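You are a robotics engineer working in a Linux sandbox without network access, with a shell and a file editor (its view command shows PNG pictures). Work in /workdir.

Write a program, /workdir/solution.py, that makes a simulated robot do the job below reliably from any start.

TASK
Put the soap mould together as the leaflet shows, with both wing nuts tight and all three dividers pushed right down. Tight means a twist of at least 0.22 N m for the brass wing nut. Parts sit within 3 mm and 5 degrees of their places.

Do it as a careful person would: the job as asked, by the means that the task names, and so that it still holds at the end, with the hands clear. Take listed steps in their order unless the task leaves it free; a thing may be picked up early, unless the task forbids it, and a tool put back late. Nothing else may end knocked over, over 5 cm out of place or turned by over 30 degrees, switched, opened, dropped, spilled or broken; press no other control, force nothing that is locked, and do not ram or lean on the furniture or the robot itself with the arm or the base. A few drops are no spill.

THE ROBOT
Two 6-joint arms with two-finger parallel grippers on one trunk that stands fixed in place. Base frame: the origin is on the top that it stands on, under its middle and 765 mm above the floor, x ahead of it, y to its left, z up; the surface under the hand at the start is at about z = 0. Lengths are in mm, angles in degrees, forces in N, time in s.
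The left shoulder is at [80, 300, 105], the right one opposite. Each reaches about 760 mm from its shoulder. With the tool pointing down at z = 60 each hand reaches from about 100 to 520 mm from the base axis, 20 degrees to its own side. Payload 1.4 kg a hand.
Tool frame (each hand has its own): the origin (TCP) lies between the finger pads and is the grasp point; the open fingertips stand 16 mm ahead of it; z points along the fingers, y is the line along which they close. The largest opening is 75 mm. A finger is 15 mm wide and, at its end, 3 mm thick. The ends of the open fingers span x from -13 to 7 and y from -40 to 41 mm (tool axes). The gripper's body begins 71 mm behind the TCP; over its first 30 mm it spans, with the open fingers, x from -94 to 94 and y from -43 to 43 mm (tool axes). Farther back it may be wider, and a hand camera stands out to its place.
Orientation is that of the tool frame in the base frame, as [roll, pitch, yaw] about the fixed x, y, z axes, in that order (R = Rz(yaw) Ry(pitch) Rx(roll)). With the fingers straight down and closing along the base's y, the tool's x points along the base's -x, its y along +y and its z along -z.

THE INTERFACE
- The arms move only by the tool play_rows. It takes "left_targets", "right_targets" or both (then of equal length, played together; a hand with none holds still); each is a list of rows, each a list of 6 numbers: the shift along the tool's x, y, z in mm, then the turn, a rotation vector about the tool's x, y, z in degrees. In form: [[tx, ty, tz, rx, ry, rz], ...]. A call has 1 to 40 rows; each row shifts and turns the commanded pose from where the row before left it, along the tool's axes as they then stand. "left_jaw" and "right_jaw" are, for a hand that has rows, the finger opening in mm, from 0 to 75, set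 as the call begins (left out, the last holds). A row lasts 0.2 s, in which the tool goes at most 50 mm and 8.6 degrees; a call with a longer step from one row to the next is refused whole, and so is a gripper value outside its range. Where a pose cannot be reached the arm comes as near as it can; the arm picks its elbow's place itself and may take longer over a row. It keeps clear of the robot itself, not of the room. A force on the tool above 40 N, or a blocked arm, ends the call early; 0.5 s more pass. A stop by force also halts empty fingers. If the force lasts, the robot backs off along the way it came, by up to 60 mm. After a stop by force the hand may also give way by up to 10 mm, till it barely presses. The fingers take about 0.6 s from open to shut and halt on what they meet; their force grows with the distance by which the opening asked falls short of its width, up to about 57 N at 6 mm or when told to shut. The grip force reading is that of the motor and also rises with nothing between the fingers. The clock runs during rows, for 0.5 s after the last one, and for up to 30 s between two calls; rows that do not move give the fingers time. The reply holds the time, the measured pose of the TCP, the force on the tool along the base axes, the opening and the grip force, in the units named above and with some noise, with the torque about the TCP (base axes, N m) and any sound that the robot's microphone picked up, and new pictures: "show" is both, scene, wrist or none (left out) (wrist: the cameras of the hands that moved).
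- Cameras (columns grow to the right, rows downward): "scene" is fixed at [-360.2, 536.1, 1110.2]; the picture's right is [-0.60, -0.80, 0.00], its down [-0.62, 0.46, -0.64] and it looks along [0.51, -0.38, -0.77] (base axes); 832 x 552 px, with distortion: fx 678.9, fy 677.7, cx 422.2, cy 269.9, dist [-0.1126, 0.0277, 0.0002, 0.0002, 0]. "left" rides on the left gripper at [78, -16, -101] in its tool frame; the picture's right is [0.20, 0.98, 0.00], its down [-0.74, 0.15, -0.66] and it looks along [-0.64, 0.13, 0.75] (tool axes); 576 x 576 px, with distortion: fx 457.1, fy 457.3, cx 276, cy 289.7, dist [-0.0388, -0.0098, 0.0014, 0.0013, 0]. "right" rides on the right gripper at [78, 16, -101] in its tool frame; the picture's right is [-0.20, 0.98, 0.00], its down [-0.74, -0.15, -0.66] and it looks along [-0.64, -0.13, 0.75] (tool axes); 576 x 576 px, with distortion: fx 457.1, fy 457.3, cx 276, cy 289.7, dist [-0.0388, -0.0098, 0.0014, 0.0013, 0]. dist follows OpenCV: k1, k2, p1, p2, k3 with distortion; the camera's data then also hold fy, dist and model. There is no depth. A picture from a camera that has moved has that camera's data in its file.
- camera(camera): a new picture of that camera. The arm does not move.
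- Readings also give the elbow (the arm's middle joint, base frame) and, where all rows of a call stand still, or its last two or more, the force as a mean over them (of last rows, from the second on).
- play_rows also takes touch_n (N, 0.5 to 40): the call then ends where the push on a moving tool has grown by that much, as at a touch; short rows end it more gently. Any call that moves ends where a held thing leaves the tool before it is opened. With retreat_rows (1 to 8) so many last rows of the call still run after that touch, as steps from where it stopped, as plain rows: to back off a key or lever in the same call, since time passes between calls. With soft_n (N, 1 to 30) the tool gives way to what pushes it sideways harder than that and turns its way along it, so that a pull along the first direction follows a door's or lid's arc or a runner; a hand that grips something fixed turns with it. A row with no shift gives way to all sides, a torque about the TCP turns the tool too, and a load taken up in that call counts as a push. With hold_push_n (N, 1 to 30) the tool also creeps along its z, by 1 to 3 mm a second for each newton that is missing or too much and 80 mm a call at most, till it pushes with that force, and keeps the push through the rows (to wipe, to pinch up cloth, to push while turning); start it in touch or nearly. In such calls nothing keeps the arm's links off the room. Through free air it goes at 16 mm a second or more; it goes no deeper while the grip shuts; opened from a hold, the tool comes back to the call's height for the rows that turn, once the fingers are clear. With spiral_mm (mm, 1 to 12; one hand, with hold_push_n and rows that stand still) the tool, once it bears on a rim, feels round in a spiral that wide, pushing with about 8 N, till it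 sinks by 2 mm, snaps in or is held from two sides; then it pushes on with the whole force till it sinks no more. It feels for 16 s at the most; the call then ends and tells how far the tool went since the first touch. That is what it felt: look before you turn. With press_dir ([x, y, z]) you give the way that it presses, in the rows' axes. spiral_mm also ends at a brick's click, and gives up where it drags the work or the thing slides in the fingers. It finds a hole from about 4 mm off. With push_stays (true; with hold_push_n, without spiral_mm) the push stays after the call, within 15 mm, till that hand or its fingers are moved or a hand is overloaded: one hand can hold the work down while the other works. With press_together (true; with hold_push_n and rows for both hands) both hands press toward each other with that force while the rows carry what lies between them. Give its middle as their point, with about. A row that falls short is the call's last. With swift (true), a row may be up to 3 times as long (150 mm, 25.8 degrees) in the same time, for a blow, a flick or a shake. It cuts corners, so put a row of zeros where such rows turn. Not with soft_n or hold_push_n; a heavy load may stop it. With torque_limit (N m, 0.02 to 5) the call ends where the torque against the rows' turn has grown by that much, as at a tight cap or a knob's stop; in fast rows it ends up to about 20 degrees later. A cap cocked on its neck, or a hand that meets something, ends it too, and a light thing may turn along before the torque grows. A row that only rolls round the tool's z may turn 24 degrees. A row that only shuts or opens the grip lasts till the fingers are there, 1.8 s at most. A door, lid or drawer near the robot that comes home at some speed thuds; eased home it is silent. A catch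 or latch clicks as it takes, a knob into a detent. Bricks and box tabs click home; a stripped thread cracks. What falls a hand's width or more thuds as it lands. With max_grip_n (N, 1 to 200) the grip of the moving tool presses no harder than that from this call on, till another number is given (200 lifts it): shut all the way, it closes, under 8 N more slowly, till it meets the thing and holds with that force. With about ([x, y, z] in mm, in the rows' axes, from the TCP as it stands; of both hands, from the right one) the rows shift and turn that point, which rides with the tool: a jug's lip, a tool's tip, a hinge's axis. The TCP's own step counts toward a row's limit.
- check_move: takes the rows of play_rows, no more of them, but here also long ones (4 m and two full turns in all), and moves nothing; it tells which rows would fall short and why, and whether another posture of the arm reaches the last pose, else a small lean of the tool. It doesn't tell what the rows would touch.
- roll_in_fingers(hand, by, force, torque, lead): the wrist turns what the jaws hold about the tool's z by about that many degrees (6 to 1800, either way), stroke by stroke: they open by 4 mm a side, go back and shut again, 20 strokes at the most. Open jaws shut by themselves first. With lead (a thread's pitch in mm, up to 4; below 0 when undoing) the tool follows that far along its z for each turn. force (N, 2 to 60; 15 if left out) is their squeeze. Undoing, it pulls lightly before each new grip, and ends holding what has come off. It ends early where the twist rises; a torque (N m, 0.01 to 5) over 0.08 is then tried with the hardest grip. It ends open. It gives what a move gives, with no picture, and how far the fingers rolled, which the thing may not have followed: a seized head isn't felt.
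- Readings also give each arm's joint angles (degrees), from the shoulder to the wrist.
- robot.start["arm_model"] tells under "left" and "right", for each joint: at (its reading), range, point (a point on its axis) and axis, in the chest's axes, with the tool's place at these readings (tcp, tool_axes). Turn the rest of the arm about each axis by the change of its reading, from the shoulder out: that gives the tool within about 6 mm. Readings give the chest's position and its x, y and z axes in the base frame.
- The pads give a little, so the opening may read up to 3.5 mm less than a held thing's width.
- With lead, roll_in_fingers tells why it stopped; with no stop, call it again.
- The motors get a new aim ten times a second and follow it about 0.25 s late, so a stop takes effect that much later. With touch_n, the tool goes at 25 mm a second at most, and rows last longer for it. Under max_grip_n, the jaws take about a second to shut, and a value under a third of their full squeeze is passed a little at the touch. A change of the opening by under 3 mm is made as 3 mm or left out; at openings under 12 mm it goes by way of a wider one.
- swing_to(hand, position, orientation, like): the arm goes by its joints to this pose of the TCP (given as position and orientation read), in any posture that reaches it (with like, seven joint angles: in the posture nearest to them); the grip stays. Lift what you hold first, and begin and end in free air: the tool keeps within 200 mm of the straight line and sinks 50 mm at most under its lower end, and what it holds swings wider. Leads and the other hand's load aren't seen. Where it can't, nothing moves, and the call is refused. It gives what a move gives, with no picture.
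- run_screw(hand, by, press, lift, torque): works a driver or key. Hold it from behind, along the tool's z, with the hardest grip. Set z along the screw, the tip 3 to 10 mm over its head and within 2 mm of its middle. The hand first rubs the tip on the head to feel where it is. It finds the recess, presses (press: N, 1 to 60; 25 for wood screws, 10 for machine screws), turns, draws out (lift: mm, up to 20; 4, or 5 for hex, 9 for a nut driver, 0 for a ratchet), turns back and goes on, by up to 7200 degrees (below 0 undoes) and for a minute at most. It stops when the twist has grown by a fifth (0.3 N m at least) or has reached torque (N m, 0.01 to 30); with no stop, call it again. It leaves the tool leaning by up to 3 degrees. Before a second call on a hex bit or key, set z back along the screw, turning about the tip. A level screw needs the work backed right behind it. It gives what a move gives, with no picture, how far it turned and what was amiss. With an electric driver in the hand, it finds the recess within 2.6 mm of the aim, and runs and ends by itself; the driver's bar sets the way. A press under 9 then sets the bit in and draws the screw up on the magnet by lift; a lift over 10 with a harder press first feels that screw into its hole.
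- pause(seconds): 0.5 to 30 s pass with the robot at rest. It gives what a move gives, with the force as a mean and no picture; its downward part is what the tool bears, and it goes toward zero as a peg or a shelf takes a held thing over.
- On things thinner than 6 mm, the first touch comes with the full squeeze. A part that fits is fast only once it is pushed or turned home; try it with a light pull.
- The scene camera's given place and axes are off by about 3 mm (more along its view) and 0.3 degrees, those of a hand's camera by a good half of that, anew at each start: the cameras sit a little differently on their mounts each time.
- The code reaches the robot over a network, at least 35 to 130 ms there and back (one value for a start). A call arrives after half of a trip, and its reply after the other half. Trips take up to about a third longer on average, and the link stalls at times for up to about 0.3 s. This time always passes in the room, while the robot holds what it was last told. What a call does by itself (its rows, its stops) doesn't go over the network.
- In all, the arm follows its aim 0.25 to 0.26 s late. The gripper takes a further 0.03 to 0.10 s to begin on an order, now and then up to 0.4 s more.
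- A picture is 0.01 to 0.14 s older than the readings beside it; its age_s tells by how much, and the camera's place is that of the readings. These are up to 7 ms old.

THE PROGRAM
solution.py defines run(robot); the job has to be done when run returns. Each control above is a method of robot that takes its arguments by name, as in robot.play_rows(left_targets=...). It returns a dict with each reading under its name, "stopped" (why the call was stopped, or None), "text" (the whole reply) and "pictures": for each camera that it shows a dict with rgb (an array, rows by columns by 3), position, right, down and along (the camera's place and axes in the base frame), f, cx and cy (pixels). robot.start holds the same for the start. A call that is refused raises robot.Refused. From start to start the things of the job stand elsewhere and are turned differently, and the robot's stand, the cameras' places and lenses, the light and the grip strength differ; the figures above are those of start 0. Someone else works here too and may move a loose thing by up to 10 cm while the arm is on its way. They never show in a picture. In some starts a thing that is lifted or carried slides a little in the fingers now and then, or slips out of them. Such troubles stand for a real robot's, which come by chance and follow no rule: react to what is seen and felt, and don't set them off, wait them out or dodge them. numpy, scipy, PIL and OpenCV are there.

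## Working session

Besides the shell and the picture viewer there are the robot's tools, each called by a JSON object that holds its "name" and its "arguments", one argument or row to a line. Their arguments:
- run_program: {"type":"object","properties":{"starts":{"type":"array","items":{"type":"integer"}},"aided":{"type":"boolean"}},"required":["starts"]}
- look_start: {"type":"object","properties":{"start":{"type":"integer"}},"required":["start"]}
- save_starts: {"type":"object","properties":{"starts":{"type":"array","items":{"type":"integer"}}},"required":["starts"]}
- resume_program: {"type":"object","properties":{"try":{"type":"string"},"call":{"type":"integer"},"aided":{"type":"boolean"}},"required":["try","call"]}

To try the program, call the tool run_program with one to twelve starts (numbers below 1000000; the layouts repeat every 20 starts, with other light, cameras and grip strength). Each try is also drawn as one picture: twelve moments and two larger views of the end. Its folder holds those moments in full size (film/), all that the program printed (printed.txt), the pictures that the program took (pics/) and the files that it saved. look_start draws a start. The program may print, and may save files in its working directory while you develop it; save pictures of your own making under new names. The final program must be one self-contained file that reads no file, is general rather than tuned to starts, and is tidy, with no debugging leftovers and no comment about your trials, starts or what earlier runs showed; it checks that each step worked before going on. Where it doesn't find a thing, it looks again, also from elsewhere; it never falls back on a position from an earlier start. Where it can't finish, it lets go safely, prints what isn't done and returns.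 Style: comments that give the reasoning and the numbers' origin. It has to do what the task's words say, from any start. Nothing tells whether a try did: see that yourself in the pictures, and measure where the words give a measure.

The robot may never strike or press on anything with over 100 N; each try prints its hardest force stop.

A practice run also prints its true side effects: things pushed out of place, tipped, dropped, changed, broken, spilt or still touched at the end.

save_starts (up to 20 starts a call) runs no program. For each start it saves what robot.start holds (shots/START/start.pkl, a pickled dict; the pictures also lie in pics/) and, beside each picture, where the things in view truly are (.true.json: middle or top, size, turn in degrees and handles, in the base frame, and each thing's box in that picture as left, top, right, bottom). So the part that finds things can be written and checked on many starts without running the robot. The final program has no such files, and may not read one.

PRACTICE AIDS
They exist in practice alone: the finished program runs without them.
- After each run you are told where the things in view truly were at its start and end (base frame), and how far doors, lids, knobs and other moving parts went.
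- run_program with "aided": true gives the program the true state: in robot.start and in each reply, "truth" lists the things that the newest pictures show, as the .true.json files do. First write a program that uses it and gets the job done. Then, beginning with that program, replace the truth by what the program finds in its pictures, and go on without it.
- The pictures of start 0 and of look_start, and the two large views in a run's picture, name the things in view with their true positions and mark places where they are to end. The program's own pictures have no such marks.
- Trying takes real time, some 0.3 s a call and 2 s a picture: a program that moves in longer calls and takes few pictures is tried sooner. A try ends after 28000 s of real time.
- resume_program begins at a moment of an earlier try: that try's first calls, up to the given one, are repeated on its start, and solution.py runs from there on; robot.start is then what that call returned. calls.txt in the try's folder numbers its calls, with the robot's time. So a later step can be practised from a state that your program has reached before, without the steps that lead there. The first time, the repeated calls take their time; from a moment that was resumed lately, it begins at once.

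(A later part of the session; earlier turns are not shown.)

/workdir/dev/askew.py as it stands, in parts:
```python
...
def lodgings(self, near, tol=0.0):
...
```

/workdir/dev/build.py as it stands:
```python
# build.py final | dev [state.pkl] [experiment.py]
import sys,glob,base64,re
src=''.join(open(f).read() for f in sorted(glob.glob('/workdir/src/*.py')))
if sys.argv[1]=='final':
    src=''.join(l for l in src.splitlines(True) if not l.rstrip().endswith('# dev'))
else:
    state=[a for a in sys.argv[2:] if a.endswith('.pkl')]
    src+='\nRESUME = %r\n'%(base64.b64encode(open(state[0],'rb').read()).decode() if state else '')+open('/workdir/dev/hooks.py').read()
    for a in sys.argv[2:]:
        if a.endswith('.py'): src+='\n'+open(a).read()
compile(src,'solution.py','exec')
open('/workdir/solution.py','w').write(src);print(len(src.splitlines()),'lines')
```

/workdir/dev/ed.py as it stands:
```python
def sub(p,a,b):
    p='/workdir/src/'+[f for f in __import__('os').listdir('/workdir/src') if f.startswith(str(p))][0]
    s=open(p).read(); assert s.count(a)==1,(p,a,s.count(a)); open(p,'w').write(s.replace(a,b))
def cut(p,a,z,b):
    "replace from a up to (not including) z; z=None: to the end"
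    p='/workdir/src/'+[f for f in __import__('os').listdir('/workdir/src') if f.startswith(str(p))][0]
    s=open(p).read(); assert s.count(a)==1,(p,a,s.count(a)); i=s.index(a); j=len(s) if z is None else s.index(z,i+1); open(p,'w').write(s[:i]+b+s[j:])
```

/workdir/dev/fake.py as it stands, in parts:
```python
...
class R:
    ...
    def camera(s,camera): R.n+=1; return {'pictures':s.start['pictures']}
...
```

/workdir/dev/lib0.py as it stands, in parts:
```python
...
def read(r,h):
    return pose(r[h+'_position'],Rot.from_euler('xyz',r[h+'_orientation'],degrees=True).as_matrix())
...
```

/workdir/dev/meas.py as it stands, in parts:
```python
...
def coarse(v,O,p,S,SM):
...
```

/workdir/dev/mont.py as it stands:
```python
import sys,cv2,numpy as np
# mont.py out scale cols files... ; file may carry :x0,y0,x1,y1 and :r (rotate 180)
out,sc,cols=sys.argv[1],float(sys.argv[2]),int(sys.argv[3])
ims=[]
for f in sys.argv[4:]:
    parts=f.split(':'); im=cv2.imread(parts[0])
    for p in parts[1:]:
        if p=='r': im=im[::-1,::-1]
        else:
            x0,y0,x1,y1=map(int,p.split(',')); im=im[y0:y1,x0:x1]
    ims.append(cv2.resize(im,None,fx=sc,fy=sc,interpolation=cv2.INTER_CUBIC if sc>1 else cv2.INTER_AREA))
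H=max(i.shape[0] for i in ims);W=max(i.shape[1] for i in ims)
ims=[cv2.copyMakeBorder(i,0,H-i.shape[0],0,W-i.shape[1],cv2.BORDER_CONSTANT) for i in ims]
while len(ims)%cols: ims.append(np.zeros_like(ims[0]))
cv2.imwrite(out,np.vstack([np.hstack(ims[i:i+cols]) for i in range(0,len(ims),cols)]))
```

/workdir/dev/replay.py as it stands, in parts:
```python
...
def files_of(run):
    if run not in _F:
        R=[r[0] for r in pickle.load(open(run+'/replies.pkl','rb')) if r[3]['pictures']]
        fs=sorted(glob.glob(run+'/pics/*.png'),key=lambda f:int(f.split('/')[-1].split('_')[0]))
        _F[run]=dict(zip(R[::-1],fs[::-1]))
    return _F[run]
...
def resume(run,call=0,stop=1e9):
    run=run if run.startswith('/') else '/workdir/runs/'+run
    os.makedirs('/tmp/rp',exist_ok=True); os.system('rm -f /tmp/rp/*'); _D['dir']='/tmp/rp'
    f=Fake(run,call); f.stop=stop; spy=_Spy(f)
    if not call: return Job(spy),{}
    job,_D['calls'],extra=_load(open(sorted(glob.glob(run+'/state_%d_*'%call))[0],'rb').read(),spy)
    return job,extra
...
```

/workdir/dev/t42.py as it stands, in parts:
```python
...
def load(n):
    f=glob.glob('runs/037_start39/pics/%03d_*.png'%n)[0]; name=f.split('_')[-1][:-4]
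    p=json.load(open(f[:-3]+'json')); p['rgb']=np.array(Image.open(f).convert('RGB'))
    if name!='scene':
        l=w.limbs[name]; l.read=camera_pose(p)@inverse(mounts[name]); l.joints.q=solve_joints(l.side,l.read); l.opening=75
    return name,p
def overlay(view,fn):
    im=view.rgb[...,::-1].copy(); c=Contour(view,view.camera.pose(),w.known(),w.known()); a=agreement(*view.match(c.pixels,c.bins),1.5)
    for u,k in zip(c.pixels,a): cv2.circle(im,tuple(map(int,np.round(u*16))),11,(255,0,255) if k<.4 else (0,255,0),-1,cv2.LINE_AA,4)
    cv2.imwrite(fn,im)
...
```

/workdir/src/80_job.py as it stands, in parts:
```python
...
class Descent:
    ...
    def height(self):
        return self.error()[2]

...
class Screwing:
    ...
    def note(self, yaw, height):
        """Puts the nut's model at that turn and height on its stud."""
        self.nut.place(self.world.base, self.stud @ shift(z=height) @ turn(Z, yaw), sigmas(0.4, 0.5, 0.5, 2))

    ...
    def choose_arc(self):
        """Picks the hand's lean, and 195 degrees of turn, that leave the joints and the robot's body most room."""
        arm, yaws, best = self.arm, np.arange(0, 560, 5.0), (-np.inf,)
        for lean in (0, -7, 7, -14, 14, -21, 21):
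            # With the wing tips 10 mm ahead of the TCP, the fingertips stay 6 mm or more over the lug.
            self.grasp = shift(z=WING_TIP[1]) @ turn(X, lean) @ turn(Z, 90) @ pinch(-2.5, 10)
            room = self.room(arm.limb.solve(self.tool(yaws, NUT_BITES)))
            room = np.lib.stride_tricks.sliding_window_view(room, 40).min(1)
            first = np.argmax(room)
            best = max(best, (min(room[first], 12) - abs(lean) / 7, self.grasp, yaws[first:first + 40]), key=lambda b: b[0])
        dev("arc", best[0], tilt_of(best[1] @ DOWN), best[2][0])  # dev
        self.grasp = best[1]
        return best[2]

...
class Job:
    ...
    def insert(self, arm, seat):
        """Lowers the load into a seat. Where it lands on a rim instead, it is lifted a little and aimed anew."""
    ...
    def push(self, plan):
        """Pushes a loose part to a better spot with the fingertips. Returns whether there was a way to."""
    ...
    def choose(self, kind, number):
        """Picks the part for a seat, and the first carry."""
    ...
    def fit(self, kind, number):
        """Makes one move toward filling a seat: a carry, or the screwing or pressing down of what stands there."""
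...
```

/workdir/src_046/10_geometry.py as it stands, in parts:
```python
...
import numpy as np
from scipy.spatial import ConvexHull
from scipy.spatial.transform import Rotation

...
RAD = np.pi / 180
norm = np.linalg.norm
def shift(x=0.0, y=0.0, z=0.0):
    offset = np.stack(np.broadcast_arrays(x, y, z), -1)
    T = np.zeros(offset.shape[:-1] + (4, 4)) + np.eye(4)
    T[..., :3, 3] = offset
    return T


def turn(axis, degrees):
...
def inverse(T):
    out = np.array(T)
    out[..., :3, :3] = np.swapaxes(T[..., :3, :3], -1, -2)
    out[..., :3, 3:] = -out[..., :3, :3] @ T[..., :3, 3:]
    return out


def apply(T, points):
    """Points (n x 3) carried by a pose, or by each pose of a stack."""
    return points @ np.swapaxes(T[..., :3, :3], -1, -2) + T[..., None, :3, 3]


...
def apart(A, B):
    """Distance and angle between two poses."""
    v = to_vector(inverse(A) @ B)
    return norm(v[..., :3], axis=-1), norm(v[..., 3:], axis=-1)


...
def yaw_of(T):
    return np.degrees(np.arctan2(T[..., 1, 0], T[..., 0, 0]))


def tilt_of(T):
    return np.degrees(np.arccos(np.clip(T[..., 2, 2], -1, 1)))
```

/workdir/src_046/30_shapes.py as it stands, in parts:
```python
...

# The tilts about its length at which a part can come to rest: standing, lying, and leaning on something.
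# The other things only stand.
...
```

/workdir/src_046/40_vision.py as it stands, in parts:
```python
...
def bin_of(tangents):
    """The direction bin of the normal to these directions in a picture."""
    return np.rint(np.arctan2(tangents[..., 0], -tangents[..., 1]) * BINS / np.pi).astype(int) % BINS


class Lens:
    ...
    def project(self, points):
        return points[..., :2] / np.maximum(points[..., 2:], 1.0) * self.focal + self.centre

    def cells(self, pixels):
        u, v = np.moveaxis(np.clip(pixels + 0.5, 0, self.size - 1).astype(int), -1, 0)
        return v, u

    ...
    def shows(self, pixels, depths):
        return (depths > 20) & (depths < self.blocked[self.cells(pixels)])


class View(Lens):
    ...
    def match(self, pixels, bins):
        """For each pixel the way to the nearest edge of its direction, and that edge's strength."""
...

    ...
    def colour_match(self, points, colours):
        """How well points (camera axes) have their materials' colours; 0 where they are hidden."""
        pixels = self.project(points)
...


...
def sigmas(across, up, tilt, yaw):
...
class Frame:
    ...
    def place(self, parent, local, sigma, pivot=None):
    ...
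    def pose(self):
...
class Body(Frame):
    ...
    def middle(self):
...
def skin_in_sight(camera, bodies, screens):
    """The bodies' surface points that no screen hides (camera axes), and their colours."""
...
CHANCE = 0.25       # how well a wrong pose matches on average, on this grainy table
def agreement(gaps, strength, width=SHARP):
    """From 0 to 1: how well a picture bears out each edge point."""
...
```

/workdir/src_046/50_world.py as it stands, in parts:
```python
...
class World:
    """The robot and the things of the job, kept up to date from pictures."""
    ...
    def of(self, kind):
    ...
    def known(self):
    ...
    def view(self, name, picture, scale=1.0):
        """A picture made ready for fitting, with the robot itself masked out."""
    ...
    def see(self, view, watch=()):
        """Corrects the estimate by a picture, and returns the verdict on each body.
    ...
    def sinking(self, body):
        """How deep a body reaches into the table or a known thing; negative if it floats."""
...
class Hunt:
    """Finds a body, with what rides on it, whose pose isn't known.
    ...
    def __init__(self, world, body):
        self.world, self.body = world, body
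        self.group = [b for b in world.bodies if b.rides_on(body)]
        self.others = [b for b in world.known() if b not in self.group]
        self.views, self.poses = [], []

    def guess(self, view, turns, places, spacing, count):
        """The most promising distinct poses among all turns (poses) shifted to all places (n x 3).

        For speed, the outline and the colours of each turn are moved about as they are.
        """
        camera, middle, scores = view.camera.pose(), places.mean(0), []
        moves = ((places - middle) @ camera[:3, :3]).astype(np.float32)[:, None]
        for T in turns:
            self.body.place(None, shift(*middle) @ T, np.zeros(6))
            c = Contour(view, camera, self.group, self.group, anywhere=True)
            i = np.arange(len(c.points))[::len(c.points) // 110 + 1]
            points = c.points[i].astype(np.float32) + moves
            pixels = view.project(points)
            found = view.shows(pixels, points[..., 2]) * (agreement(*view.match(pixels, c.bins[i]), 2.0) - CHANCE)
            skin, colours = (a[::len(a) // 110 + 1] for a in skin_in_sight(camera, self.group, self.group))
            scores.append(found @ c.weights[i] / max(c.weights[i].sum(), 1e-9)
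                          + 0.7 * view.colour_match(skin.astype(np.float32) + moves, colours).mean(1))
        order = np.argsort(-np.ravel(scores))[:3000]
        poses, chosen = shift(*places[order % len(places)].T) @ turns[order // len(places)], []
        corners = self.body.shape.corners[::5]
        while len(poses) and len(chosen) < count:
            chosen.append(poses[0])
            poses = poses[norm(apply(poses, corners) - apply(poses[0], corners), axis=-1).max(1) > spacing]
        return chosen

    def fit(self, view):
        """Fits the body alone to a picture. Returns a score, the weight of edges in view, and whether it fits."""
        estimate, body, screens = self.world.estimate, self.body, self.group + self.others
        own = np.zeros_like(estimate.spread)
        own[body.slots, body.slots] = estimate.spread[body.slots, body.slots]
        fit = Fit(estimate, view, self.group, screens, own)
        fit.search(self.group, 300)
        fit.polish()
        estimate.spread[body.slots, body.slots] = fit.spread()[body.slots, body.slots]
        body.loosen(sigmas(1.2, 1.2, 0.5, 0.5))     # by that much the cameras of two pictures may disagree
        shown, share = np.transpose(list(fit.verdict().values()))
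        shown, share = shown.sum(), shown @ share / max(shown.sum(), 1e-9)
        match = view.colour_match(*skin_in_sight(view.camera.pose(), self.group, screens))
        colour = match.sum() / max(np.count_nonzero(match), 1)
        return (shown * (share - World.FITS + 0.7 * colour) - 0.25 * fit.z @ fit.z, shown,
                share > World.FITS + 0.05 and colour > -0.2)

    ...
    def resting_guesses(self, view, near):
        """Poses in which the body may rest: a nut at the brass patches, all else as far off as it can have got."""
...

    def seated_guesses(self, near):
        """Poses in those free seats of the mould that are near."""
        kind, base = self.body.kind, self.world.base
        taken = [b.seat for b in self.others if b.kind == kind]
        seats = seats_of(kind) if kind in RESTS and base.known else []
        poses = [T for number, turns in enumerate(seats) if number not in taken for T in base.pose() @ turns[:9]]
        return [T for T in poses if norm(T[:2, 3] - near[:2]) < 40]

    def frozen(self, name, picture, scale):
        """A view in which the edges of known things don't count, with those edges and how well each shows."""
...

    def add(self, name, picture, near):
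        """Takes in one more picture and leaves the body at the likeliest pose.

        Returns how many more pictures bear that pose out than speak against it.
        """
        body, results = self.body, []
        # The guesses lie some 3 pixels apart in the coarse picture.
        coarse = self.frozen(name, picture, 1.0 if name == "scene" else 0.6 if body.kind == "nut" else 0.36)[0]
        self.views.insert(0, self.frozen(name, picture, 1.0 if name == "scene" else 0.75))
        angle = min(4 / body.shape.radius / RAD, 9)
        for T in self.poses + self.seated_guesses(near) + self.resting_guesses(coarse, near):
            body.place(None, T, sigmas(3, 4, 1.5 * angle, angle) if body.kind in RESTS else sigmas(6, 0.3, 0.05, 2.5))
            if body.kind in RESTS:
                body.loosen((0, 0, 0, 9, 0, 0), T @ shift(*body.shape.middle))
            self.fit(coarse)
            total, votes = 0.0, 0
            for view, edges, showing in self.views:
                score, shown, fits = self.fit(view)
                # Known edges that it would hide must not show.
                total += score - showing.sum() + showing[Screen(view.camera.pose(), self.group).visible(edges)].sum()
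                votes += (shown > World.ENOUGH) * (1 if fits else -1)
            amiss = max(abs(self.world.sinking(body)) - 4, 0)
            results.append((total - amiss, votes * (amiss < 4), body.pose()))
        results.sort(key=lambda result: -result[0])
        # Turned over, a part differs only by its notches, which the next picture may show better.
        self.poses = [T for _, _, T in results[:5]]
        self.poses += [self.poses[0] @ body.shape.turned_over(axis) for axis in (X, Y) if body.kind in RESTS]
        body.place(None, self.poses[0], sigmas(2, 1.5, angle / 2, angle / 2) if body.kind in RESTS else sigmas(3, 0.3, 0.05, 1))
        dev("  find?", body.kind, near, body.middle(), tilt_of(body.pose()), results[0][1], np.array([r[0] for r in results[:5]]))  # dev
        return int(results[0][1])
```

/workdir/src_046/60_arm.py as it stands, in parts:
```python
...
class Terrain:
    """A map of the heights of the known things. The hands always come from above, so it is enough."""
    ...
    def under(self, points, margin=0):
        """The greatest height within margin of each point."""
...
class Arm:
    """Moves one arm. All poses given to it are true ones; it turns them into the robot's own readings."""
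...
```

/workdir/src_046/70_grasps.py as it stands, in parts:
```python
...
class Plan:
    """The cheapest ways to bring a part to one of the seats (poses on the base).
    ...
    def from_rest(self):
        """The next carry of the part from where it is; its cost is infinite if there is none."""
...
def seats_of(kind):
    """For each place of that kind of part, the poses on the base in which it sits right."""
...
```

```bash
cd /workdir && cat >> dev/askew.py <<'EOF'
def likeness(self, view, poses, count):
    shape = self.body.shape
    i, k = (np.linspace(0, len(a) - 1, n).astype(int) for a, n in ((shape.points, count), (shape.skin, count // 3)))
    poses = (inverse(view.camera.pose()) @ poses).astype(np.float32)
    points, ahead, skin = (apply(poses, np.float32(p)) for p in (shape.points[i], shape.points[i] + shape.tangents[i], shape.skin[k]))
    pixels = view.project(points)
    eyes = inverse(poses)[:, :3, 3]
    facing = np.any([eyes @ n.T > (n * shape.points[i]).sum(1) for n in shape.normals[i].swapaxes(0, 1)], 0)
    found = agreement(*view.match(pixels, bin_of(view.project(ahead) - pixels)), 2.0) - CHANCE
    return (facing * view.shows(pixels, points[..., 2]) * found).mean(1) + 0.5 * view.colour_match(skin, shape.colours[k]).mean(1)
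Hunt.likeness=likeness
EOF
cat > dev/t66.py <<'EOF'
exec(open('/workdir/dev/replay.py').read()); exec(open('/workdir/dev/askew.py').read())
def pics(run,job,calls):
    run='/workdir/runs/'+run
    for n,nm,k,r in pickle.load(open(run+'/replies.pkl','rb')):
        if nm=='play_rows' and n<=max(calls):
            for l in job.world.limbs.values(): l.note(r)
        if n in calls:
            (c,p),=r['pictures'].items(); p['rgb']=cv2.imread(files_of(run)[n])[...,::-1].copy(); yield n,c,p
CASES={'115':(608,'short',(376.9,-6.9,20),(451,-16,53),[613,617]),'115b':(608,'short',(376.9,-6.9,20),(451,-16,53),[682,688]),
       '117':(535,'short',(386.3,-40.1,20),(425,-45,44),[540,546,550]),'121':(70,'side',(412.7,224.6,20),(410,185,53),[75,79]),'121b':(70,'side',(412.7,224.6,20),(410,185,53),[127,131,135]),
       '82':(143,'end',(322.9,-46,20),(307,-57,81),[148,151,155])}
def case(name):
    at,kind,near,true,calls=CASES[name]; run='045_start'+name.rstrip('b')
    job,_=resume(run,at); w=job.world; part=[b for b in w.of(kind) if not b.known][0]; h=Hunt(w,part); P=[]
    for n,c,p in pics(run,job,calls):
        w.see(w.view(c,p)); P.append((h.frozen(c,p,0.36)[0],h.frozen(c,p,0.75)))
    return job,w,part,h,P,np.array(near),np.array(true)
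if sys.argv[0].endswith('t66.py'):
  for name in sys.argv[1:]:
    job,w,part,h,P,near,true=case(name); t=time.time(); keep=[]
    for poses in h.lodgings(near,1.):
        s=sum(h.likeness(v,poses,36) for v,_ in P); keep.append(poses[np.argsort(-s)[:len(s)//50]])
    poses=np.concatenate(keep); t1=time.time()-t
    s=sum(h.likeness(v,poses,150) for v,_ in P); o=np.argsort(-s); poses,s=poses[o],s[o]; C=part.shape.corners[::5]
    print(name,len(poses),'%.0f %.0fs'%(t1,time.time()-t))
    for k in range(8):
        T=poses[0]; m=apply(T,part.shape.middle[None])[0]; print('  %.3f'%s[0],m.round(),'yaw %.0f tilt %.0f'%(yaw_of(T),tilt_of(T)),'off %.0f'%norm(m-true))
        far=norm(apply(poses,C)-apply(T,C),axis=-1).max(1)>12; poses,s=poses[far],s[far]
EOF
(python3 dev/t66.py 115 117 82 > /tmp/a1.txt 2>&1 &); sleep 3; python3 dev/t66.py 121 115b 121b; sleep 5; cat /tmp/a1.txt
```

```text
121 15476 17 18s
  0.265 [410. 205.  61.] yaw 115 tilt 76 off 21
  0.249 [404. 217.  68.] yaw 115 tilt 76 off 36
  0.241 [418. 186.  59.] yaw 115 tilt 104 off 10
  0.234 [412. 198.  59.] yaw 115 tilt 104 off 15
  0.222 [416. 193.  59.] yaw 115 tilt 76 off 11
  0.194 [406. 210.  65.] yaw 115 tilt 104 off 28
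  0.185 [424. 175.  52.] yaw 115 tilt 90 off 17
  0.182 [400. 228.  72.] yaw 115 tilt 104 off 49
115b 21557 15 16s
  0.388 [450.  -7.  58.] yaw 16 tilt 33 off 10
  0.378 [444. -13.  54.] yaw 172 tilt 135 off 7
  0.352 [448.  -6.  60.] yaw 8 tilt 147 off 12
  0.325 [439.  -7.  53.] yaw 25 tilt 64 off 15
  0.300 [441.  -7.  54.] yaw 33 tilt 116 off 14
  0.299 [444.  -7.  51.] yaw 8 tilt 33 off 11
  0.278 [448. -13.  55.] yaw 172 tilt 45 off 5
  0.262 [471.  82.  39.] yaw 115 tilt 101 off 101
121b 15494 21 22s
  0.290 [418. 181.  56.] yaw 111 tilt 90 off 10
  0.278 [392. 247.  82.] yaw 111 tilt 76 off 71
  0.261 [416. 187.  59.] yaw 111 tilt 76 off 9
  0.261 [404. 217.  71.] yaw 111 tilt 76 off 37
  0.256 [394. 241.  79.] yaw 111 tilt 104 off 63
  0.252 [412. 199.  62.] yaw 111 tilt 104 off 16
  0.251 [400. 229.  75.] yaw 111 tilt 104 off 50
  0.246 [406. 211.  66.] yaw 111 tilt 90 off 29
```

```bash
sleep 20; cat /tmp/a1.txt
```

```text
115 21573 15 16s
  0.328 [441.  -7.  54.] yaw 33 tilt 116 off 14
  0.278 [447. -13.  52.] yaw 8 tilt 75 off 5
  0.272 [448.  -6.  60.] yaw 8 tilt 147 off 12
  0.239 [454. -13.  69.] yaw 0 tilt 150 off 16
  0.235 [447. -13.  55.] yaw 0 tilt 45 off 5
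  0.229 [447. -13.  51.] yaw 172 tilt 76 off 5
  0.215 [454. -12.  67.] yaw 16 tilt 159 off 15
  0.214 [449. -20.  64.] yaw 0 tilt 33 off 12
117 20527 20 21s
  0.377 [430. -40.  44.] yaw 33 tilt 90 off 7
  0.264 [430. -40.  44.] yaw 41 tilt 90 off 7
  0.251 [430. -34.  44.] yaw 57 tilt 90 off 13
  0.207 [438. -28.  53.] yaw 33 tilt 116 off 23
  0.152 [416. -40.  54.] yaw 8 tilt 180 off 14
  0.135 [420. -53.  64.] yaw 16 tilt 90 off 22
  0.126 [424. -40.  51.] yaw 25 tilt 76 off 9
  0.116 [423. -27.  51.] yaw 0 tilt 147 off 19
82 26255 35 37s
  0.236 [297. -56.  84.] yaw -10 tilt 60 off 10
  0.222 [301. -40. 107.] yaw 172 tilt 60 off 32
  0.210 [298. -62.  84.] yaw 0 tilt 60 off 11
  0.173 [304. -53.  79.] yaw -4 tilt 75 off 5
  0.158 [305. -42. 107.] yaw -10 tilt 120 off 30
  0.157 [303. -56.  84.] yaw -15 tilt 60 off 5
  0.155 [305. -36. 107.] yaw -15 tilt 120 off 34
  0.153 [223.  61.  79.] yaw -54 tilt 60 off 145
```

```bash
cd /workdir && python3 - <<'EOF'
exec(open('dev/ed.py').read())
sub(10,'''from scipy.spatial import ConvexHull
''','''from numpy.lib.stride_tricks import sliding_window_view
from scipy.ndimage import minimum_filter
from scipy.spatial import ConvexHull
''')
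sub(80,'np.lib.stride_tricks.sliding_window_view(room','sliding_window_view(room')
sub(50,'''        self.views, self.poses = [], []
''','''        self.coarse, self.views, self.poses = [], [], []

    def distinct(self, poses, spacing, count):
        """The first poses that differ from each other by that many mm."""
        corners, chosen = self.body.shape.corners[::5], []
        while len(poses) and len(chosen) < count:
            chosen.append(poses[0])
            poses = poses[norm(apply(poses, corners) - apply(poses[0], corners), axis=-1).max(1) > spacing]
        return chosen
''')
cut(50,'''        poses, chosen = shift(*places[order''','''    def fit(self, view):''','''        return self.distinct(shift(*places[order % len(places)].T) @ turns[order // len(places)], spacing, count)

''')
sub(50,'''    def seated_guesses(self, near):''','''    def lodgings(self, near):
        """Poses in which a plate may have lodged on the known things, however askew: one stack for each turn about z.

        They are those from which no small tip lets its centre sink by more than 1 mm.
        """
        shape, offsets = self.body.shape, np.arange(-108, 109, 6)
        centre = shape.skin.mean(0)
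        points = np.vstack([shape.points[::3], shape.skin[::2]]) - centre
        reach = int(norm(points, axis=1).max()) + 1
        span = np.arange(offsets[0] - reach, offsets[-1] + reach + 1)
        ground = Terrain(self.others).under(near[:2] + np.stack(np.meshgrid(span, span, indexing="ij"), -1), 2)
        # For each x and y from the plate's centre: the ground's height there, with the centre at each of the offsets.
        ground = sliding_window_view(ground, (np.ptp(offsets) + 1,) * 2)[..., ::6, ::6]
        # Its ends may be up to 72 mm over or under its centre, which is about the mould's height.
        pitches = np.arange(-6, 7) * min(12 / shape.corners[:, 0].max() / RAD, 15)
        tips = turn(Y, pitches)[:, None] @ turn(X, np.arange(0, 360, 15.0))
        for yaw in np.arange(0, 360 if self.body.kind == "end" else 180, 8 / shape.radius / RAD):
            turns = turn(Z, yaw) @ tips
            x, y, z = np.moveaxis(apply(turns, points).astype(np.float32), -1, 0)
            rows, columns = np.rint([x, y]).astype(int) + reach
            heights = np.array([(ground[i, j] - k[..., None, None]).max(1) for i, j, k in zip(rows, columns, z)])
            lowest = minimum_filter(heights, (3, 3, 1, 1), mode=("nearest", "wrap", "nearest", "nearest"))
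            pitch, roll, i, j = np.nonzero(heights <= lowest + 1)
            yield shift(near[0] + offsets[i], near[1] + offsets[j], heights[pitch, roll, i, j]) @ turns[pitch, roll] @ shift(*-centre)

    def likeness(self, view, poses, count):
        """A quick score for many poses of a plate, from that many of its edge points and from its colour."""
        shape = self.body.shape
        some = np.linspace(0, len(shape.points) - 1, count).astype(int)
        edges, skin = shape.points[some], shape.skin[:count // 3]
        poses = (inverse(view.camera.pose()) @ poses).astype(np.float32)
        eyes = inverse(poses)[:, :3, 3]
        facing = np.any([eyes @ normals.T > (normals * edges).sum(1) for normals in shape.normals[some].swapaxes(0, 1)], 0)
        points, ahead, skin = (apply(poses, p.astype(np.float32)) for p in (edges, edges + shape.tangents[some], skin))
        pixels = view.project(points)
        found = agreement(*view.match(pixels, bin_of(view.project(ahead) - pixels)), 2.0) - CHANCE
        return (facing * view.shows(pixels, points[..., 2]) * found).mean(1) + 0.5 * view.colour_match(skin, shape.colours[0]).mean(1)

    def lodged_guesses(self, near):
        """The most promising lodgings. There are about a million, too many for one picture to tell apart."""
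        def best(poses, count, share):
            scores = sum(self.likeness(view, poses, count) for view in self.coarse[:3])
            return poses[np.argsort(-scores)[:int(share * len(poses))]]

        return self.distinct(best(np.concatenate([best(poses, 36, 0.02) for poses in self.lodgings(near)]), 150, 1), 12, 12)

    def seated_guesses(self, near):''')
cut(50,'''    def add(self, name, picture, near):''','''            body.place(None, T, sigmas(3, 4, 1.5 * angle''','''    def add(self, name, picture, near):
        """Takes in one more picture and leaves the body at the likeliest pose.

        Returns how many more pictures bear that pose out than speak against it.
        """
        # The guesses lie some 3 pixels apart in the coarse picture.
        self.coarse.insert(0, self.frozen(name, picture, 1.0 if name == "scene" else 0.6 if self.body.kind == "nut" else 0.36)[0])
        self.views.insert(0, self.frozen(name, picture, 1.0 if name == "scene" else 0.75))
        votes = self.judge(self.seated_guesses(near) + self.resting_guesses(self.coarse[0], near))
        if votes < 1 and len(self.views) > 1 and self.body.kind in PLATES:
            # These guesses are picked to suit all the pictures, so it takes a further one to bear them out.
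            votes = min(self.judge(self.lodged_guesses(near)), 1)
        return votes

    def judge(self, guesses):
        """Fits these poses, and the best ones so far, to all the pictures. Returns the votes for the best."""
        body, results = self.body, []
        angle = min(4 / body.shape.radius / RAD, 9)
        for T in self.poses + guesses:
''')
sub(50,'            self.fit(coarse)\n','            self.fit(self.coarse[0])\n')
sub(50,'''dev("  find?", body.kind, near, body.middle()''','''dev("  find?", body.kind, len(self.views), body.middle()''')
sub(30,'''# The tilts about its length at which''','''PLATES = ("side", "end", "long", "short")
# The tilts about its length at which''')
EOF
python3 dev/build.py dev
cat > dev/t67.py <<'EOF'
exec(open('/workdir/dev/replay.py').read())
def pics(run,job,calls):
    run='/workdir/runs/'+run
    for n,nm,k,r in pickle.load(open(run+'/replies.pkl','rb')):
        if nm=='play_rows' and n<=max(calls):
            for l in job.world.limbs.values(): l.note(r)
        if n in calls:
            (c,p),=r['pictures'].items(); p['rgb']=cv2.imread(files_of(run)[n])[...,::-1].copy(); yield n,c,p
CASES={'115':(608,'short',(376.9,-6.9,20),(451,-16,53),[613,617,621,625]),
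       '117':(535,'short',(386.3,-40.1,20),(425,-45,44),[540,546,550,599]),'121':(70,'side',(412.7,224.6,20),(410,185,53),[75,79,93,96]),
       '82':(143,'end',(322.9,-46,20),(307,-57,81),[148,151,155,199]),'86':(139,'end',(254,-33.5,20),(273,-35,90),[144,148])}
def dev(*a): print(*a,flush=True)
for name in sys.argv[1:]:
    at,kind,near,true,calls=CASES[name]; run='045_start'+name; print(name,true)
    job,_=resume(run,at); w=job.world; part=[b for b in w.of(kind) if not b.known][0]; h=Hunt(w,part); ims=[]
    for n,c,p in pics(run,job,calls):
        w.see(w.view(c,p)); t=time.time(); v=h.add(c,p,np.array(near)); print('  votes',v,'%.0fs'%(time.time()-t))
        if v>1: break
    part.known=True; w.see(w.view(c,p),[part]); cv2.imwrite(f'/tmp/ov{name}.png',overlay(w,w.view(c,p),bodies=[part])); print('  sinking',w.sinking(part),part.middle())
    for a in job.arms: a.limb.joints.q=Arm.PARKED
    plan=Plan(job.arms,w,part,seats_of(kind)[0]); carry=plan.from_rest(); print('  cost',carry.cost,carry.hold.width, carry.cost>42 and plan.push(job.left.random,0)[2])
EOF
(python3 dev/t67.py 115 117 121 > /tmp/a1.txt 2>&1 &); sleep 3; python3 dev/t67.py 82 86; sleep 15; cat /tmp/a1.txt
```

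```text
3126 lines
82 (307, -57, 81)
    see right 0.8/0.22 ba:64/0.34 ri:41/0.86 si:38/0.14 si:33/0.43 en:20/0.80 nu:43/0.81
  find? end 1 [306.18 -42.13  38.76] 95.99890166686305 1 [10.61  4.96  3.74  3.48  2.82]
  votes 1 8s
    see right 0.8/0.23 ba:93/0.57 le:36/0.68 ri:26/0.54 si:34/0.17 si:56/0.61 en:46/0.80 lo:31/0.75
  find? end 2 [302.39 -55.16  62.49] 115.57919772792573 -2 [-2.7  -2.8  -3.4  -3.56 -4.37]
  find? end 2 [302.67 -59.27  80.65] 55.20692736991711 0 [40.4  16.37 12.42  6.17  2.9 ]
  votes 0 40s
    see right 0.5/0.27 ba:51/0.29 ri:86/0.35 si:22/0.14 si:34/0.40 en:90/0.37 sh:10/0.44 nu:40/0.52
  find? end 3 [302.2  -61.6   77.71] 48.11671590636121 3 [153.67  97.41  76.25  17.6   10.98]
  votes 3 10s
    see right 0.9/0.18 ba:19/0.73 ri:45/0.69 si:12/0.28 si:20/0.68 en:41/0.79 *en:69/0.75 sh:10/0.45 nu:32/0.64
  sinking 4.584564584946747 [302.17 -62.04  77.86]
  cost 8.492151286916444 29.5 False
86 (273, -35, 90)
    see right 0.8/0.40 ba:71/0.43 ri:33/0.82 si:45/0.30 si:29/0.14 en:16/0.79 nu:19/0.68
  find? end 1 [260.81 -27.27  62.21] 117.36519482155381 -1 [7.37 4.05 3.16 2.32 0.98]
  votes -1 9s
    see right 0.8/0.26 ba:52/0.05 ri:75/0.12 si:33/0.08 si:15/0.05 en:87/0.08 nu:16/0.00 nu:43/0.07
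  find? end 2 [262.76 -25.75  60.78] 63.77142799041002 -2 [17.75  8.76  1.13 -1.39 -1.64]
  find? end 2 [221.27  -7.61 105.12] 131.3033963688623 0 [25.82 15.61 13.57 12.5  12.37]
  votes 0 42s
    see right 7.3/0.13 ba:35/0.07 ri:63/0.15 si:33/0.08 si:19/0.07 en:56/0.17 *en:67/0.54 nu:11/0.08
  sinking -1.390296680062221 [220.51  -8.41 105.07]
  cost 20.233527402439428 12 False
115 (451, -16, 53)
    see right 1.6/0.23 ba:18/0.63 ri:68/0.57 si:26/0.74 en:49/0.63 lo:12/0.86 nu:23/0.61
  find? short 1 [371.44 -68.01  31.31] 28.157580548940967 -1 [ 3.42  0.94  0.15 -0.93 -1.67]
  votes -1 5s
    see right 1.4/0.41 ba:36/0.46 ri:69/0.57 si:33/0.75 en:36/0.74 lo:31/0.72 nu:65/0.62
  find? short 2 [485.12  -8.92  57.63] 3.346049281790634 -1 [ 0.44 -1.9  -2.82 -3.76 -5.56]
  find? short 2 [485.99  -3.73  61.48] 164.81050342623973 1 [ 8.73  7.66  3.54  1.37 -1.12]
  votes 1 22s
    see scene 1.1/0.02 ba:31/0.56 le:81/0.66 ri:49/0.74 le:23/0.63 si:17/0.60 si:17/0.64 en:21/0.51 en:21/0.57 lo:22/0.58 nu:13/0.37 nu:10/0.35
  find? short 3 [447.66 -15.44  53.94] 143.483541301176 1 [19.35  6.71  6.63  4.27  3.67]
  votes 1 5s
    see right 0.7/0.21 le:8/0.89 ri:8/0.68 en:8/0.87
  find? short 4 [447.82 -15.42  53.08] 144.76155711224956 2 [51.15 33.4  31.13 -6.21 -7.57]
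  votes 2 6s
    see right 0.1/0.01 le:8/0.89 ri:8/0.68 en:8/0.87 *sh:47/0.83
  sinking 0.2907940934792492 [447.8  -15.2   53.04]
  cost 19.835672285085412 4 False
117 (425, -45, 44)
    see right 2.8/0.73 ba:32/0.59 ri:119/0.57 si:28/0.77 en:47/0.67 lo:30/0.78
  find? short 1 [435.55 -59.23  35.72] 21.167731853160692 1 [12.13  3.69  2.03  1.58  1.42]
  votes 1 5s
    see right 0.8/0.51 ba:23/0.65 ri:16/0.90 si:33/0.84 en:25/0.70 nu:11/0.72
  find? short 2 [439.08 -19.94  33.56] 7.837194597769878 0 [-1.44 -1.61 -5.49 -6.4  -6.91]
  find? short 2 [425.71 -40.21  44.34] 89.9299313533636 0 [37.37 36.37 35.99 35.61 33.54]
  votes 0 22s
    see right 1.7/0.21 ba:35/0.60 ri:36/0.57 si:33/0.69 en:29/0.59 lo:41/0.80 nu:13/0.76
  find? short 3 [425.6  -40.15  44.53] 89.89280340896242 -1 [46.61 46.59 46.55 46.14 46.1 ]
  find? short 3 [425.61 -40.15  44.51] 89.88336340355883 -1 [46.84 46.7  46.7  46.7  46.29]
  votes -1 30s
    see right 0.8/0.58 ba:28/0.55 ri:119/0.57 si:28/0.78 en:47/0.69 lo:29/0.83 nu:10/0.58
  find? short 4 [425.58 -40.16  44.52] 89.93854704646354 -2 [53.44 53.16 53.16 53.16 52.7 ]
  find? short 4 [425.58 -40.16  44.52] 89.93891354203434 -2 [53.44 53.44 53.44 53.44 52.7 ]
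  votes -2 31s
    see right 0.2/0.01 ba:27/0.59 ri:119/0.58 si:28/0.78 en:47/0.69 lo:29/0.84 *sh:33/0.85 nu:10/0.58
  sinking -0.14368979597343667 [425.58 -39.76  44.61]
  cost 20.88786895301943 4 False
121 (410, 185, 53)
    see left 6.1/1.37 ba:45/0.60 le:50/0.41 lo:43/0.52
```

```bash
cd /workdir && sleep 25; tail -12 /tmp/a1.txt; python3 dev/mont.py v/a.png 0.7 3 /tmp/ov115.png /tmp/ov117.png /tmp/ov82.png /tmp/ov86.png /tmp/ov121.png
```

```text
  find? short 4 [425.58 -40.16  44.52] 89.93854704646354 -2 [53.44 53.16 53.16 53.16 52.7 ]
  find? short 4 [425.58 -40.16  44.52] 89.93891354203434 -2 [53.44 53.44 53.44 53.44 52.7 ]
  votes -2 31s
    see right 0.2/0.01 ba:27/0.59 ri:119/0.58 si:28/0.78 en:47/0.69 lo:29/0.84 *sh:33/0.85 nu:10/0.58
  sinking -0.14368979597343667 [425.58 -39.76  44.61]
  cost 20.88786895301943 4 False
121 (410, 185, 53)
    see left 6.1/1.37 ba:45/0.60 le:50/0.41 lo:43/0.52
  find? side 1 [407.17 182.23  16.2 ] 109.54293072891343 -1 [10.66 10.38  9.76  4.8   3.45]
  votes -1 13s
    see left 1.8/0.68 ba:23/0.61 le:91/0.53 si:38/0.66 lo:54/0.34
  find? side 2 [420.06 187.58  19.62] 88.97636672292253 -2 [10.72  7.08  7.03  5.84  5.63][ WARN:0@0.037] global loadsave.cpp:275 findDecoder imread_('/tmp/ov121.png'): can't open/read file: check file path/integrity
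Traceback (most recent call last):
  File "/workdir/dev/mont.py", line 11, in <module>
    ims.append(cv2.resize(im,None,fx=sc,fy=sc,interpolation=cv2.INTER_CUBIC if sc>1 else cv2.INTER_AREA))
               ~~~~~~~~~~^^^^^^^^^^^^^^^^^^^^^^^^^^^^^^^^^^^^^^^^^^^^^^^^^^^^^^^^^^^^^^^^^^^^^^^^^^^^^^^
cv2.error: OpenCV(4.12.0) /io/opencv/modules/imgproc/src/resize.cpp:4208: error: (-215:Assertion failed) !ssize.empty() in function 'resize'
```

View /workdir/v/a.png

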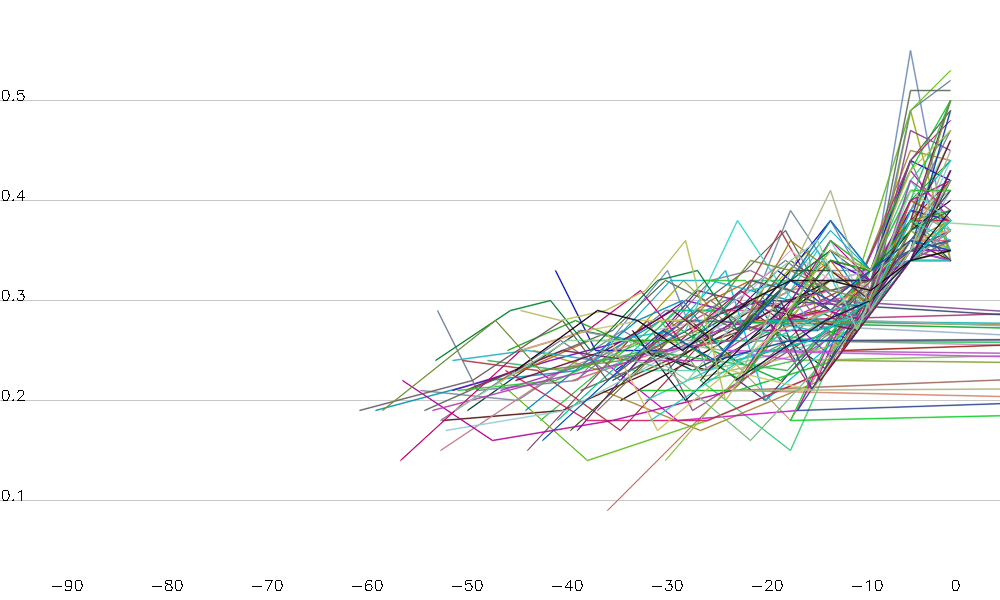

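```bash
cd /workdir && sleep 45; tail -8 /tmp/a1.txt; ls /tmp/ov*.png; python3 dev/mont.py v/a.png 0.7 3 /tmp/ov*.png
```

```text
  find? side 2 [419.92 183.94  54.01] 102.68503364791842 2 [71.94 45.9  44.8  44.1  43.73]
  votes 1 34s
    see left 2.8/0.63 ba:71/0.63 le:67/0.37 lo:40/0.37
  find? side 3 [419.78 184.24  52.4 ] 98.8294926920395 3 [118.33  94.64  93.44  80.25  78.45]
  votes 3 14s
    see left 1.2/0.25 ba:63/0.75 le:37/0.68 *si:40/0.88 lo:22/0.82
  sinking 0.17343617447703963 [419.73 184.24  53.63]
  cost 21.95682073184517 60 False
/tmp/ov115.png
/tmp/ov117.png
/tmp/ov121.png
/tmp/ov82.png
/tmp/ov86.png
```

View /workdir/v/a.png

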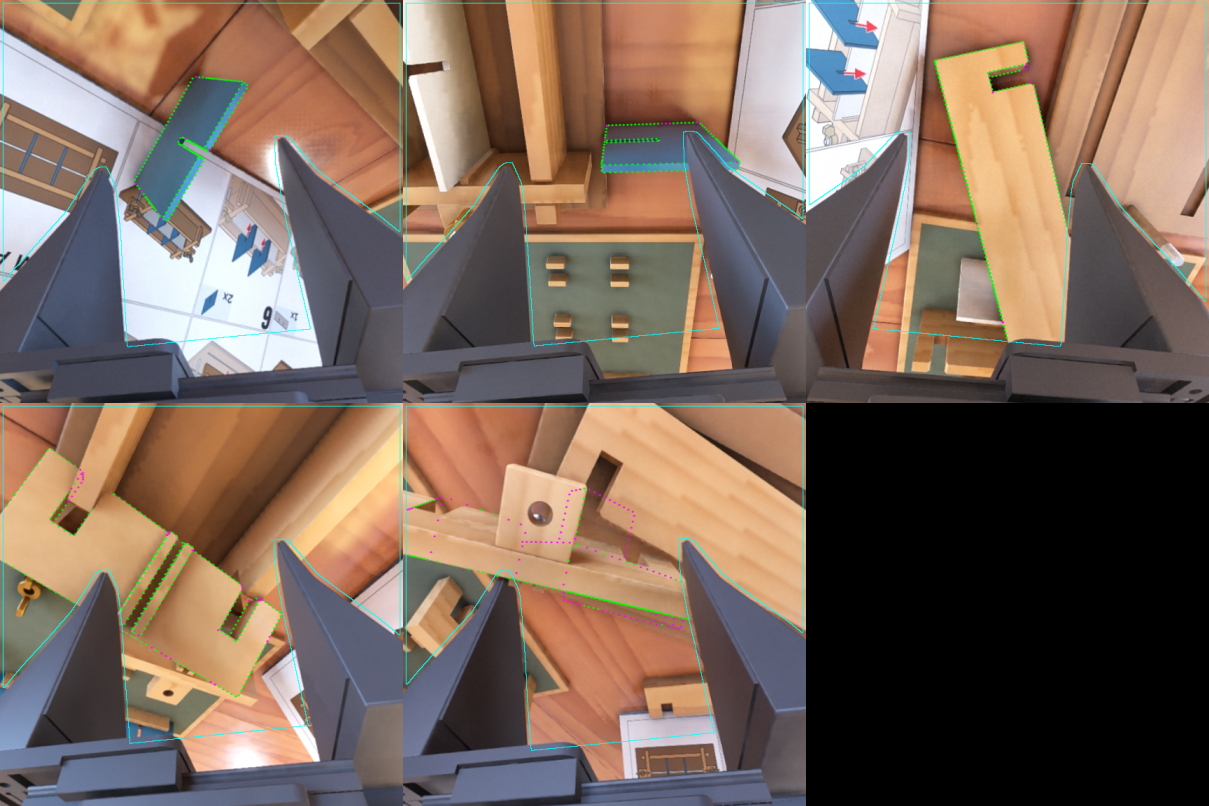

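```bash
cd /workdir && cat > dev/t68.py <<'EOF'
exec(open('/workdir/dev/t67.py').read().split('def dev')[0])
job,_=resume('045_start117',535); w=job.world; part=[b for b in w.of('short') if not b.known][0]; h=Hunt(w,part)
for n,c,p in pics('045_start117',job,[540,546,550,566,572,586,590,603]):
    w.see(w.view(c,p)); v=h.frozen(c,p,0.75)[0]
    T=[shift(425.6,-40,44.4)@turn(Z,a)@turn(Y,90)@shift(*-part.shape.middle) for a in (6,186)] if n==540 else [part.pose()]
    ok=h.choose(v,T,sigmas(2,1,1,5))
    P,_=skin_in_sight(v.camera.pose(),[part],w.known()+[part]); px=v.project(P); k=v.shows(px,P[:,2]); r,g,b=np.log(v.smooth[v.cells(px[k])]+4).T
    print(n,ok,h.fit(v),k.sum(),'red',np.percentile(r-g,[10,50,90]),'yellow',np.percentile(g-b,[10,50,90]),'g',np.exp(np.percentile(g,[10,50,90]))) if k.any() else print(n,'-')
EOF
python3 dev/t68.py
```

```text
540 False (np.float64(7.496466142364922), np.float64(26.4048862842243), np.False_) 64 red [-0.24  0.1   0.29] yellow [-0.24 -0.11 -0.02] g [ 60.13  82.   111.05]
546 True (np.float64(30.823443113685283), np.float64(39.76050752357568), np.True_) 72 red [-0.41 -0.33 -0.19] yellow [-0.2  -0.17 -0.14] g [ 56.67  80.23 100.81]
550 False (np.float64(7.898313991306744), np.float64(31.090550280771726), np.False_) 71 red [-0.13 -0.02  0.16] yellow [-0.13 -0.09 -0.03] g [ 79.1  107.04 121.09]
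566 True (np.float64(15.205895524496844), np.float64(41.311676978129), np.True_) 80 red [-0.41 -0.19  0.1 ] yellow [-0.25 -0.18 -0.08] g [35.78 54.46 87.04]
572 True (np.float64(28.22470054768783), np.float64(37.9886693964276), np.True_) 71 red [-0.44 -0.36 -0.23] yellow [-0.2  -0.17 -0.15] g [52.68 81.11 99.76]
586 True (np.float64(22.553173202066912), np.float64(27.501899292902625), np.True_) 60 red [-0.43 -0.32 -0.16] yellow [-0.19 -0.16 -0.13] g [ 58.62  86.1  111.08]
590 True (np.float64(16.411211272056804), np.float64(43.57979657353989), np.True_) 80 red [-0.33 -0.14  0.12] yellow [-0.21 -0.15 -0.08] g [ 54.99  82.67 128.1 ]
603 True (np.float64(31.98692539384629), np.float64(40.32307913480347), np.True_) 72 red [-0.41 -0.33 -0.2 ] yellow [-0.2  -0.17 -0.14] g [ 58.17  82.84 104.31]
```

```bash
cd /workdir && python3 - <<'EOF'
exec(open('dev/ed.py').read())
sub(50,'''        return (shown * (share - World.FITS + 0.7 * colour) - 0.25 * fit.z @ fit.z, shown,
                share > World.FITS + 0.05 and colour > -0.2)''','''        # Seen aslant, a glossy face mirrors the table; so very good edges make up for a wrong colour.
        return (shown * (share - World.FITS + 0.7 * colour) - 0.25 * fit.z @ fit.z, shown,
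                share + min(colour + 0.2, 0) > World.FITS + 0.05)''')
sub(50,'''            total, votes = 0.0, 0
''','''            total, votes = 0.0, []
''')
sub(50,'''                votes += (shown > World.ENOUGH) * (1 if fits else -1)
''','''                votes.append((shown > World.ENOUGH) * (1 if fits else -1))
            # The earlier pictures helped to pick the pose, so they can't settle it without the newest one.
            votes = sum(votes) if votes[0] > 0 else min(sum(votes), 1)
''')
EOF
python3 dev/build.py dev; sed -i 's/^for name in sys.argv/CASES["121x"]=(70,"side",(280,-150,20),(0,0,0),eval(os.environ.get("CALLS","[]")))\nfor name in sys.argv/; s/run=.045_start.+name;/run="045_start"+name.rstrip("x");/' dev/t67.py; grep -n "find? side" runs/045_start121/log.txt | sed -n 15,45p | cut -c1-120; python3 dev/t67.py 117 | grep -v "  see"
```

```text
3129 lines
69:135 360s   find? side [412.7 224.6 20.0] [411.9 182.6 20.4] 108.56 -3 [22.9 19.2 18.1 17.8 17.1]
71:139 382s   find? side [430.0 0.0 20.0] [308.2 -42.6 48.7] 175.64 1 [3.4 1.2 0.4 -1.0 -1.8]
73:145 405s   find? side [308.2 -42.6 48.7] [440.6 114.2 6.5] 92.11 -2 [-1.1 -2.7 -6.2 -6.3 -7.8]
75:149 424s   find? side [430.0 450.0 20.0] [339.1 473.7 15.7] 76.99 -1 [2.5 2.2 1.5 0.3 -0.4]
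77:156 449s   find? side [280.0 0.0 20.0] [177.5 -77.8 6.5] 82.37 1 [0.7 -2.0 -6.1 -6.1 -7.6]
79:163 474s   find? side [177.5 -77.8 6.5] [159.9 -10.2 19.2] 110.17 2 [-2.6 -2.9 -4.0 -4.7 -4.8]
89:182 510s   find? side [159.9 -10.3 20.0] [189.8 -42.2 30.0] 176.72 1 [9.1 7.8 7.2 6.7 6.7]
91:186 528s   find? side [189.8 -42.2 30.0] [114.6 -18.1 16.3] 97.16 0 [4.9 2.7 1.4 1.4 0.5]
93:190 547s   find? side [159.9 -10.3 20.0] [114.5 -17.6 19.0] 90.95 -1 [7.2 4.6 4.0 3.1 3.0]
94:194 569s   find? side [159.9 -10.3 20.0] [112.8 43.1 17.1] 69.20 1 [1.9 1.1 1.0 1.0 1.0]
96:198 588s   find? side [112.8 43.1 17.1] [197.7 66.8 30.8] 179.51 1 [4.0 3.6 3.1 1.1 0.7]
98:202 606s   find? side [197.7 66.8 30.8] [122.3 -9.6 5.6] 93.67 -2 [1.4 -1.1 -2.3 -3.9 -4.3]
100:206 626s   find? side [112.8 43.1 17.1] [119.2 -11.0 14.1] 82.71 1 [3.9 3.3 0.8 0.1 -0.6]
102:209 647s   find? side [119.2 -11.0 14.1] [99.4 -9.9 20.1] 70.05 0 [6.5 3.1 2.6 1.5 -0.2]
104:216 669s   find? side [130.0 0.0 20.0] [172.3 -49.8 30.7] 167.68 1 [8.0 7.8 7.1 6.9 6.6]
106:220 688s   find? side [172.3 -49.8 30.7] [124.8 -71.6 26.9] 131.86 0 [3.2 3.0 2.9 2.8 2.6]
108:227 708s   find? side [280.0 0.0 20.0] [322.0 22.4 30.0] 92.75 -1 [-4.6 -4.7 -6.6 -7.1 -7.9]
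110:234 734s   find? side [130.0 -150.0 20.0] [92.9 -49.6 29.9] 167.22 1 [8.6 7.2 6.8 1.8 -0.2]
112:240 757s   find? side [92.9 -49.6 29.9] [182.4 6.0 6.6] 96.83 0 [-6.7 -7.8 -7.9 -9.1 -9.7]
114:244 775s   find? side [130.0 150.0 20.0] [94.3 121.4 17.9] 102.92 1 [6.5 2.7 2.7 2.4 2.1]
116:249 799s   find? side [94.3 121.4 17.9] [88.5 14.4 11.2] 87.39 0 [2.0 -6.0 -6.3 -6.4 -6.4]
118:257 828s   find? side [159.9 -10.3 20.0] [126.3 -7.4 23.9] 58.15 1 [3.3 3.1 2.4 2.3 1.8]
120:263 852s   find? side [126.3 -7.4 23.9] [113.1 71.0 8.1] 84.59 0 [8.9 5.7 4.9 4.1 4.0]
122:268 873s   find? side [159.9 -10.3 20.0] [127.6 -78.0 11.5] 122.81 0 [4.7 2.3 0.4 0.4 -0.3]
124:272 894s   find? side [159.9 -10.3 20.0] [119.1 -15.4 9.2] 79.36 0 [11.3 9.4 0.5 -0.3 -1.7]
126:276 914s   find? side [280.0 -150.0 20.0] [178.0 -145.2 4.4] 95.58 -1 [-1.8 -2.1 -2.8 -3.9 -4.9]
128:280 932s   find? side [280.0 150.0 20.0] [236.7 180.5 5.7] 80.57 0 [-0.2 -4.7 -7.7 -8.0 -8.3]
130:287 956s   find? side [430.0 0.0 20.0] [346.7 77.9 45.2] 135.35 1 [0.1 -0.6 -1.7 -2.7 -3.6]
132:290 973s   find? side [346.7 77.9 45.2] [365.2 66.7 45.2] 134.18 0 [-6.8 -6.9 -6.9 -7.8 -9.9]
134:294 991s   find? side [130.0 -300.0 20.0] [214.1 -367.7 23.0] 145.51 1 [5.1 3.2 0.9 0.0 -0.3]
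136:299 1013s   find? side [214.1 -367.7 23.0] [133.1 -313.0 15.3] 73.95 0 [1.6 -0.8 -2.7 -3.6 -3.6]
117 (425, -45, 44)
  find? short 1 [435.55 -59.23  35.72] 21.167731853160692 1 [12.13  3.69  2.03  1.58  1.42]
  votes 1 5s
  find? short 2 [439.08 -19.94  33.56] 7.837194597769878 0 [-1.44 -1.61 -5.49 -6.4  -6.91]
  find? short 2 [425.71 -40.21  44.34] 89.9299313533636 2 [37.37 36.37 35.99 35.61 33.54]
  votes 1 21s
  find? short 3 [425.6  -40.15  44.53] 89.89280340896242 3 [46.61 46.59 46.55 46.14 46.1 ]
  votes 3 6s
  sinking -0.13434669550614586 [425.54 -39.13  44.52]
  cost 20.880406180964425 4 False
```

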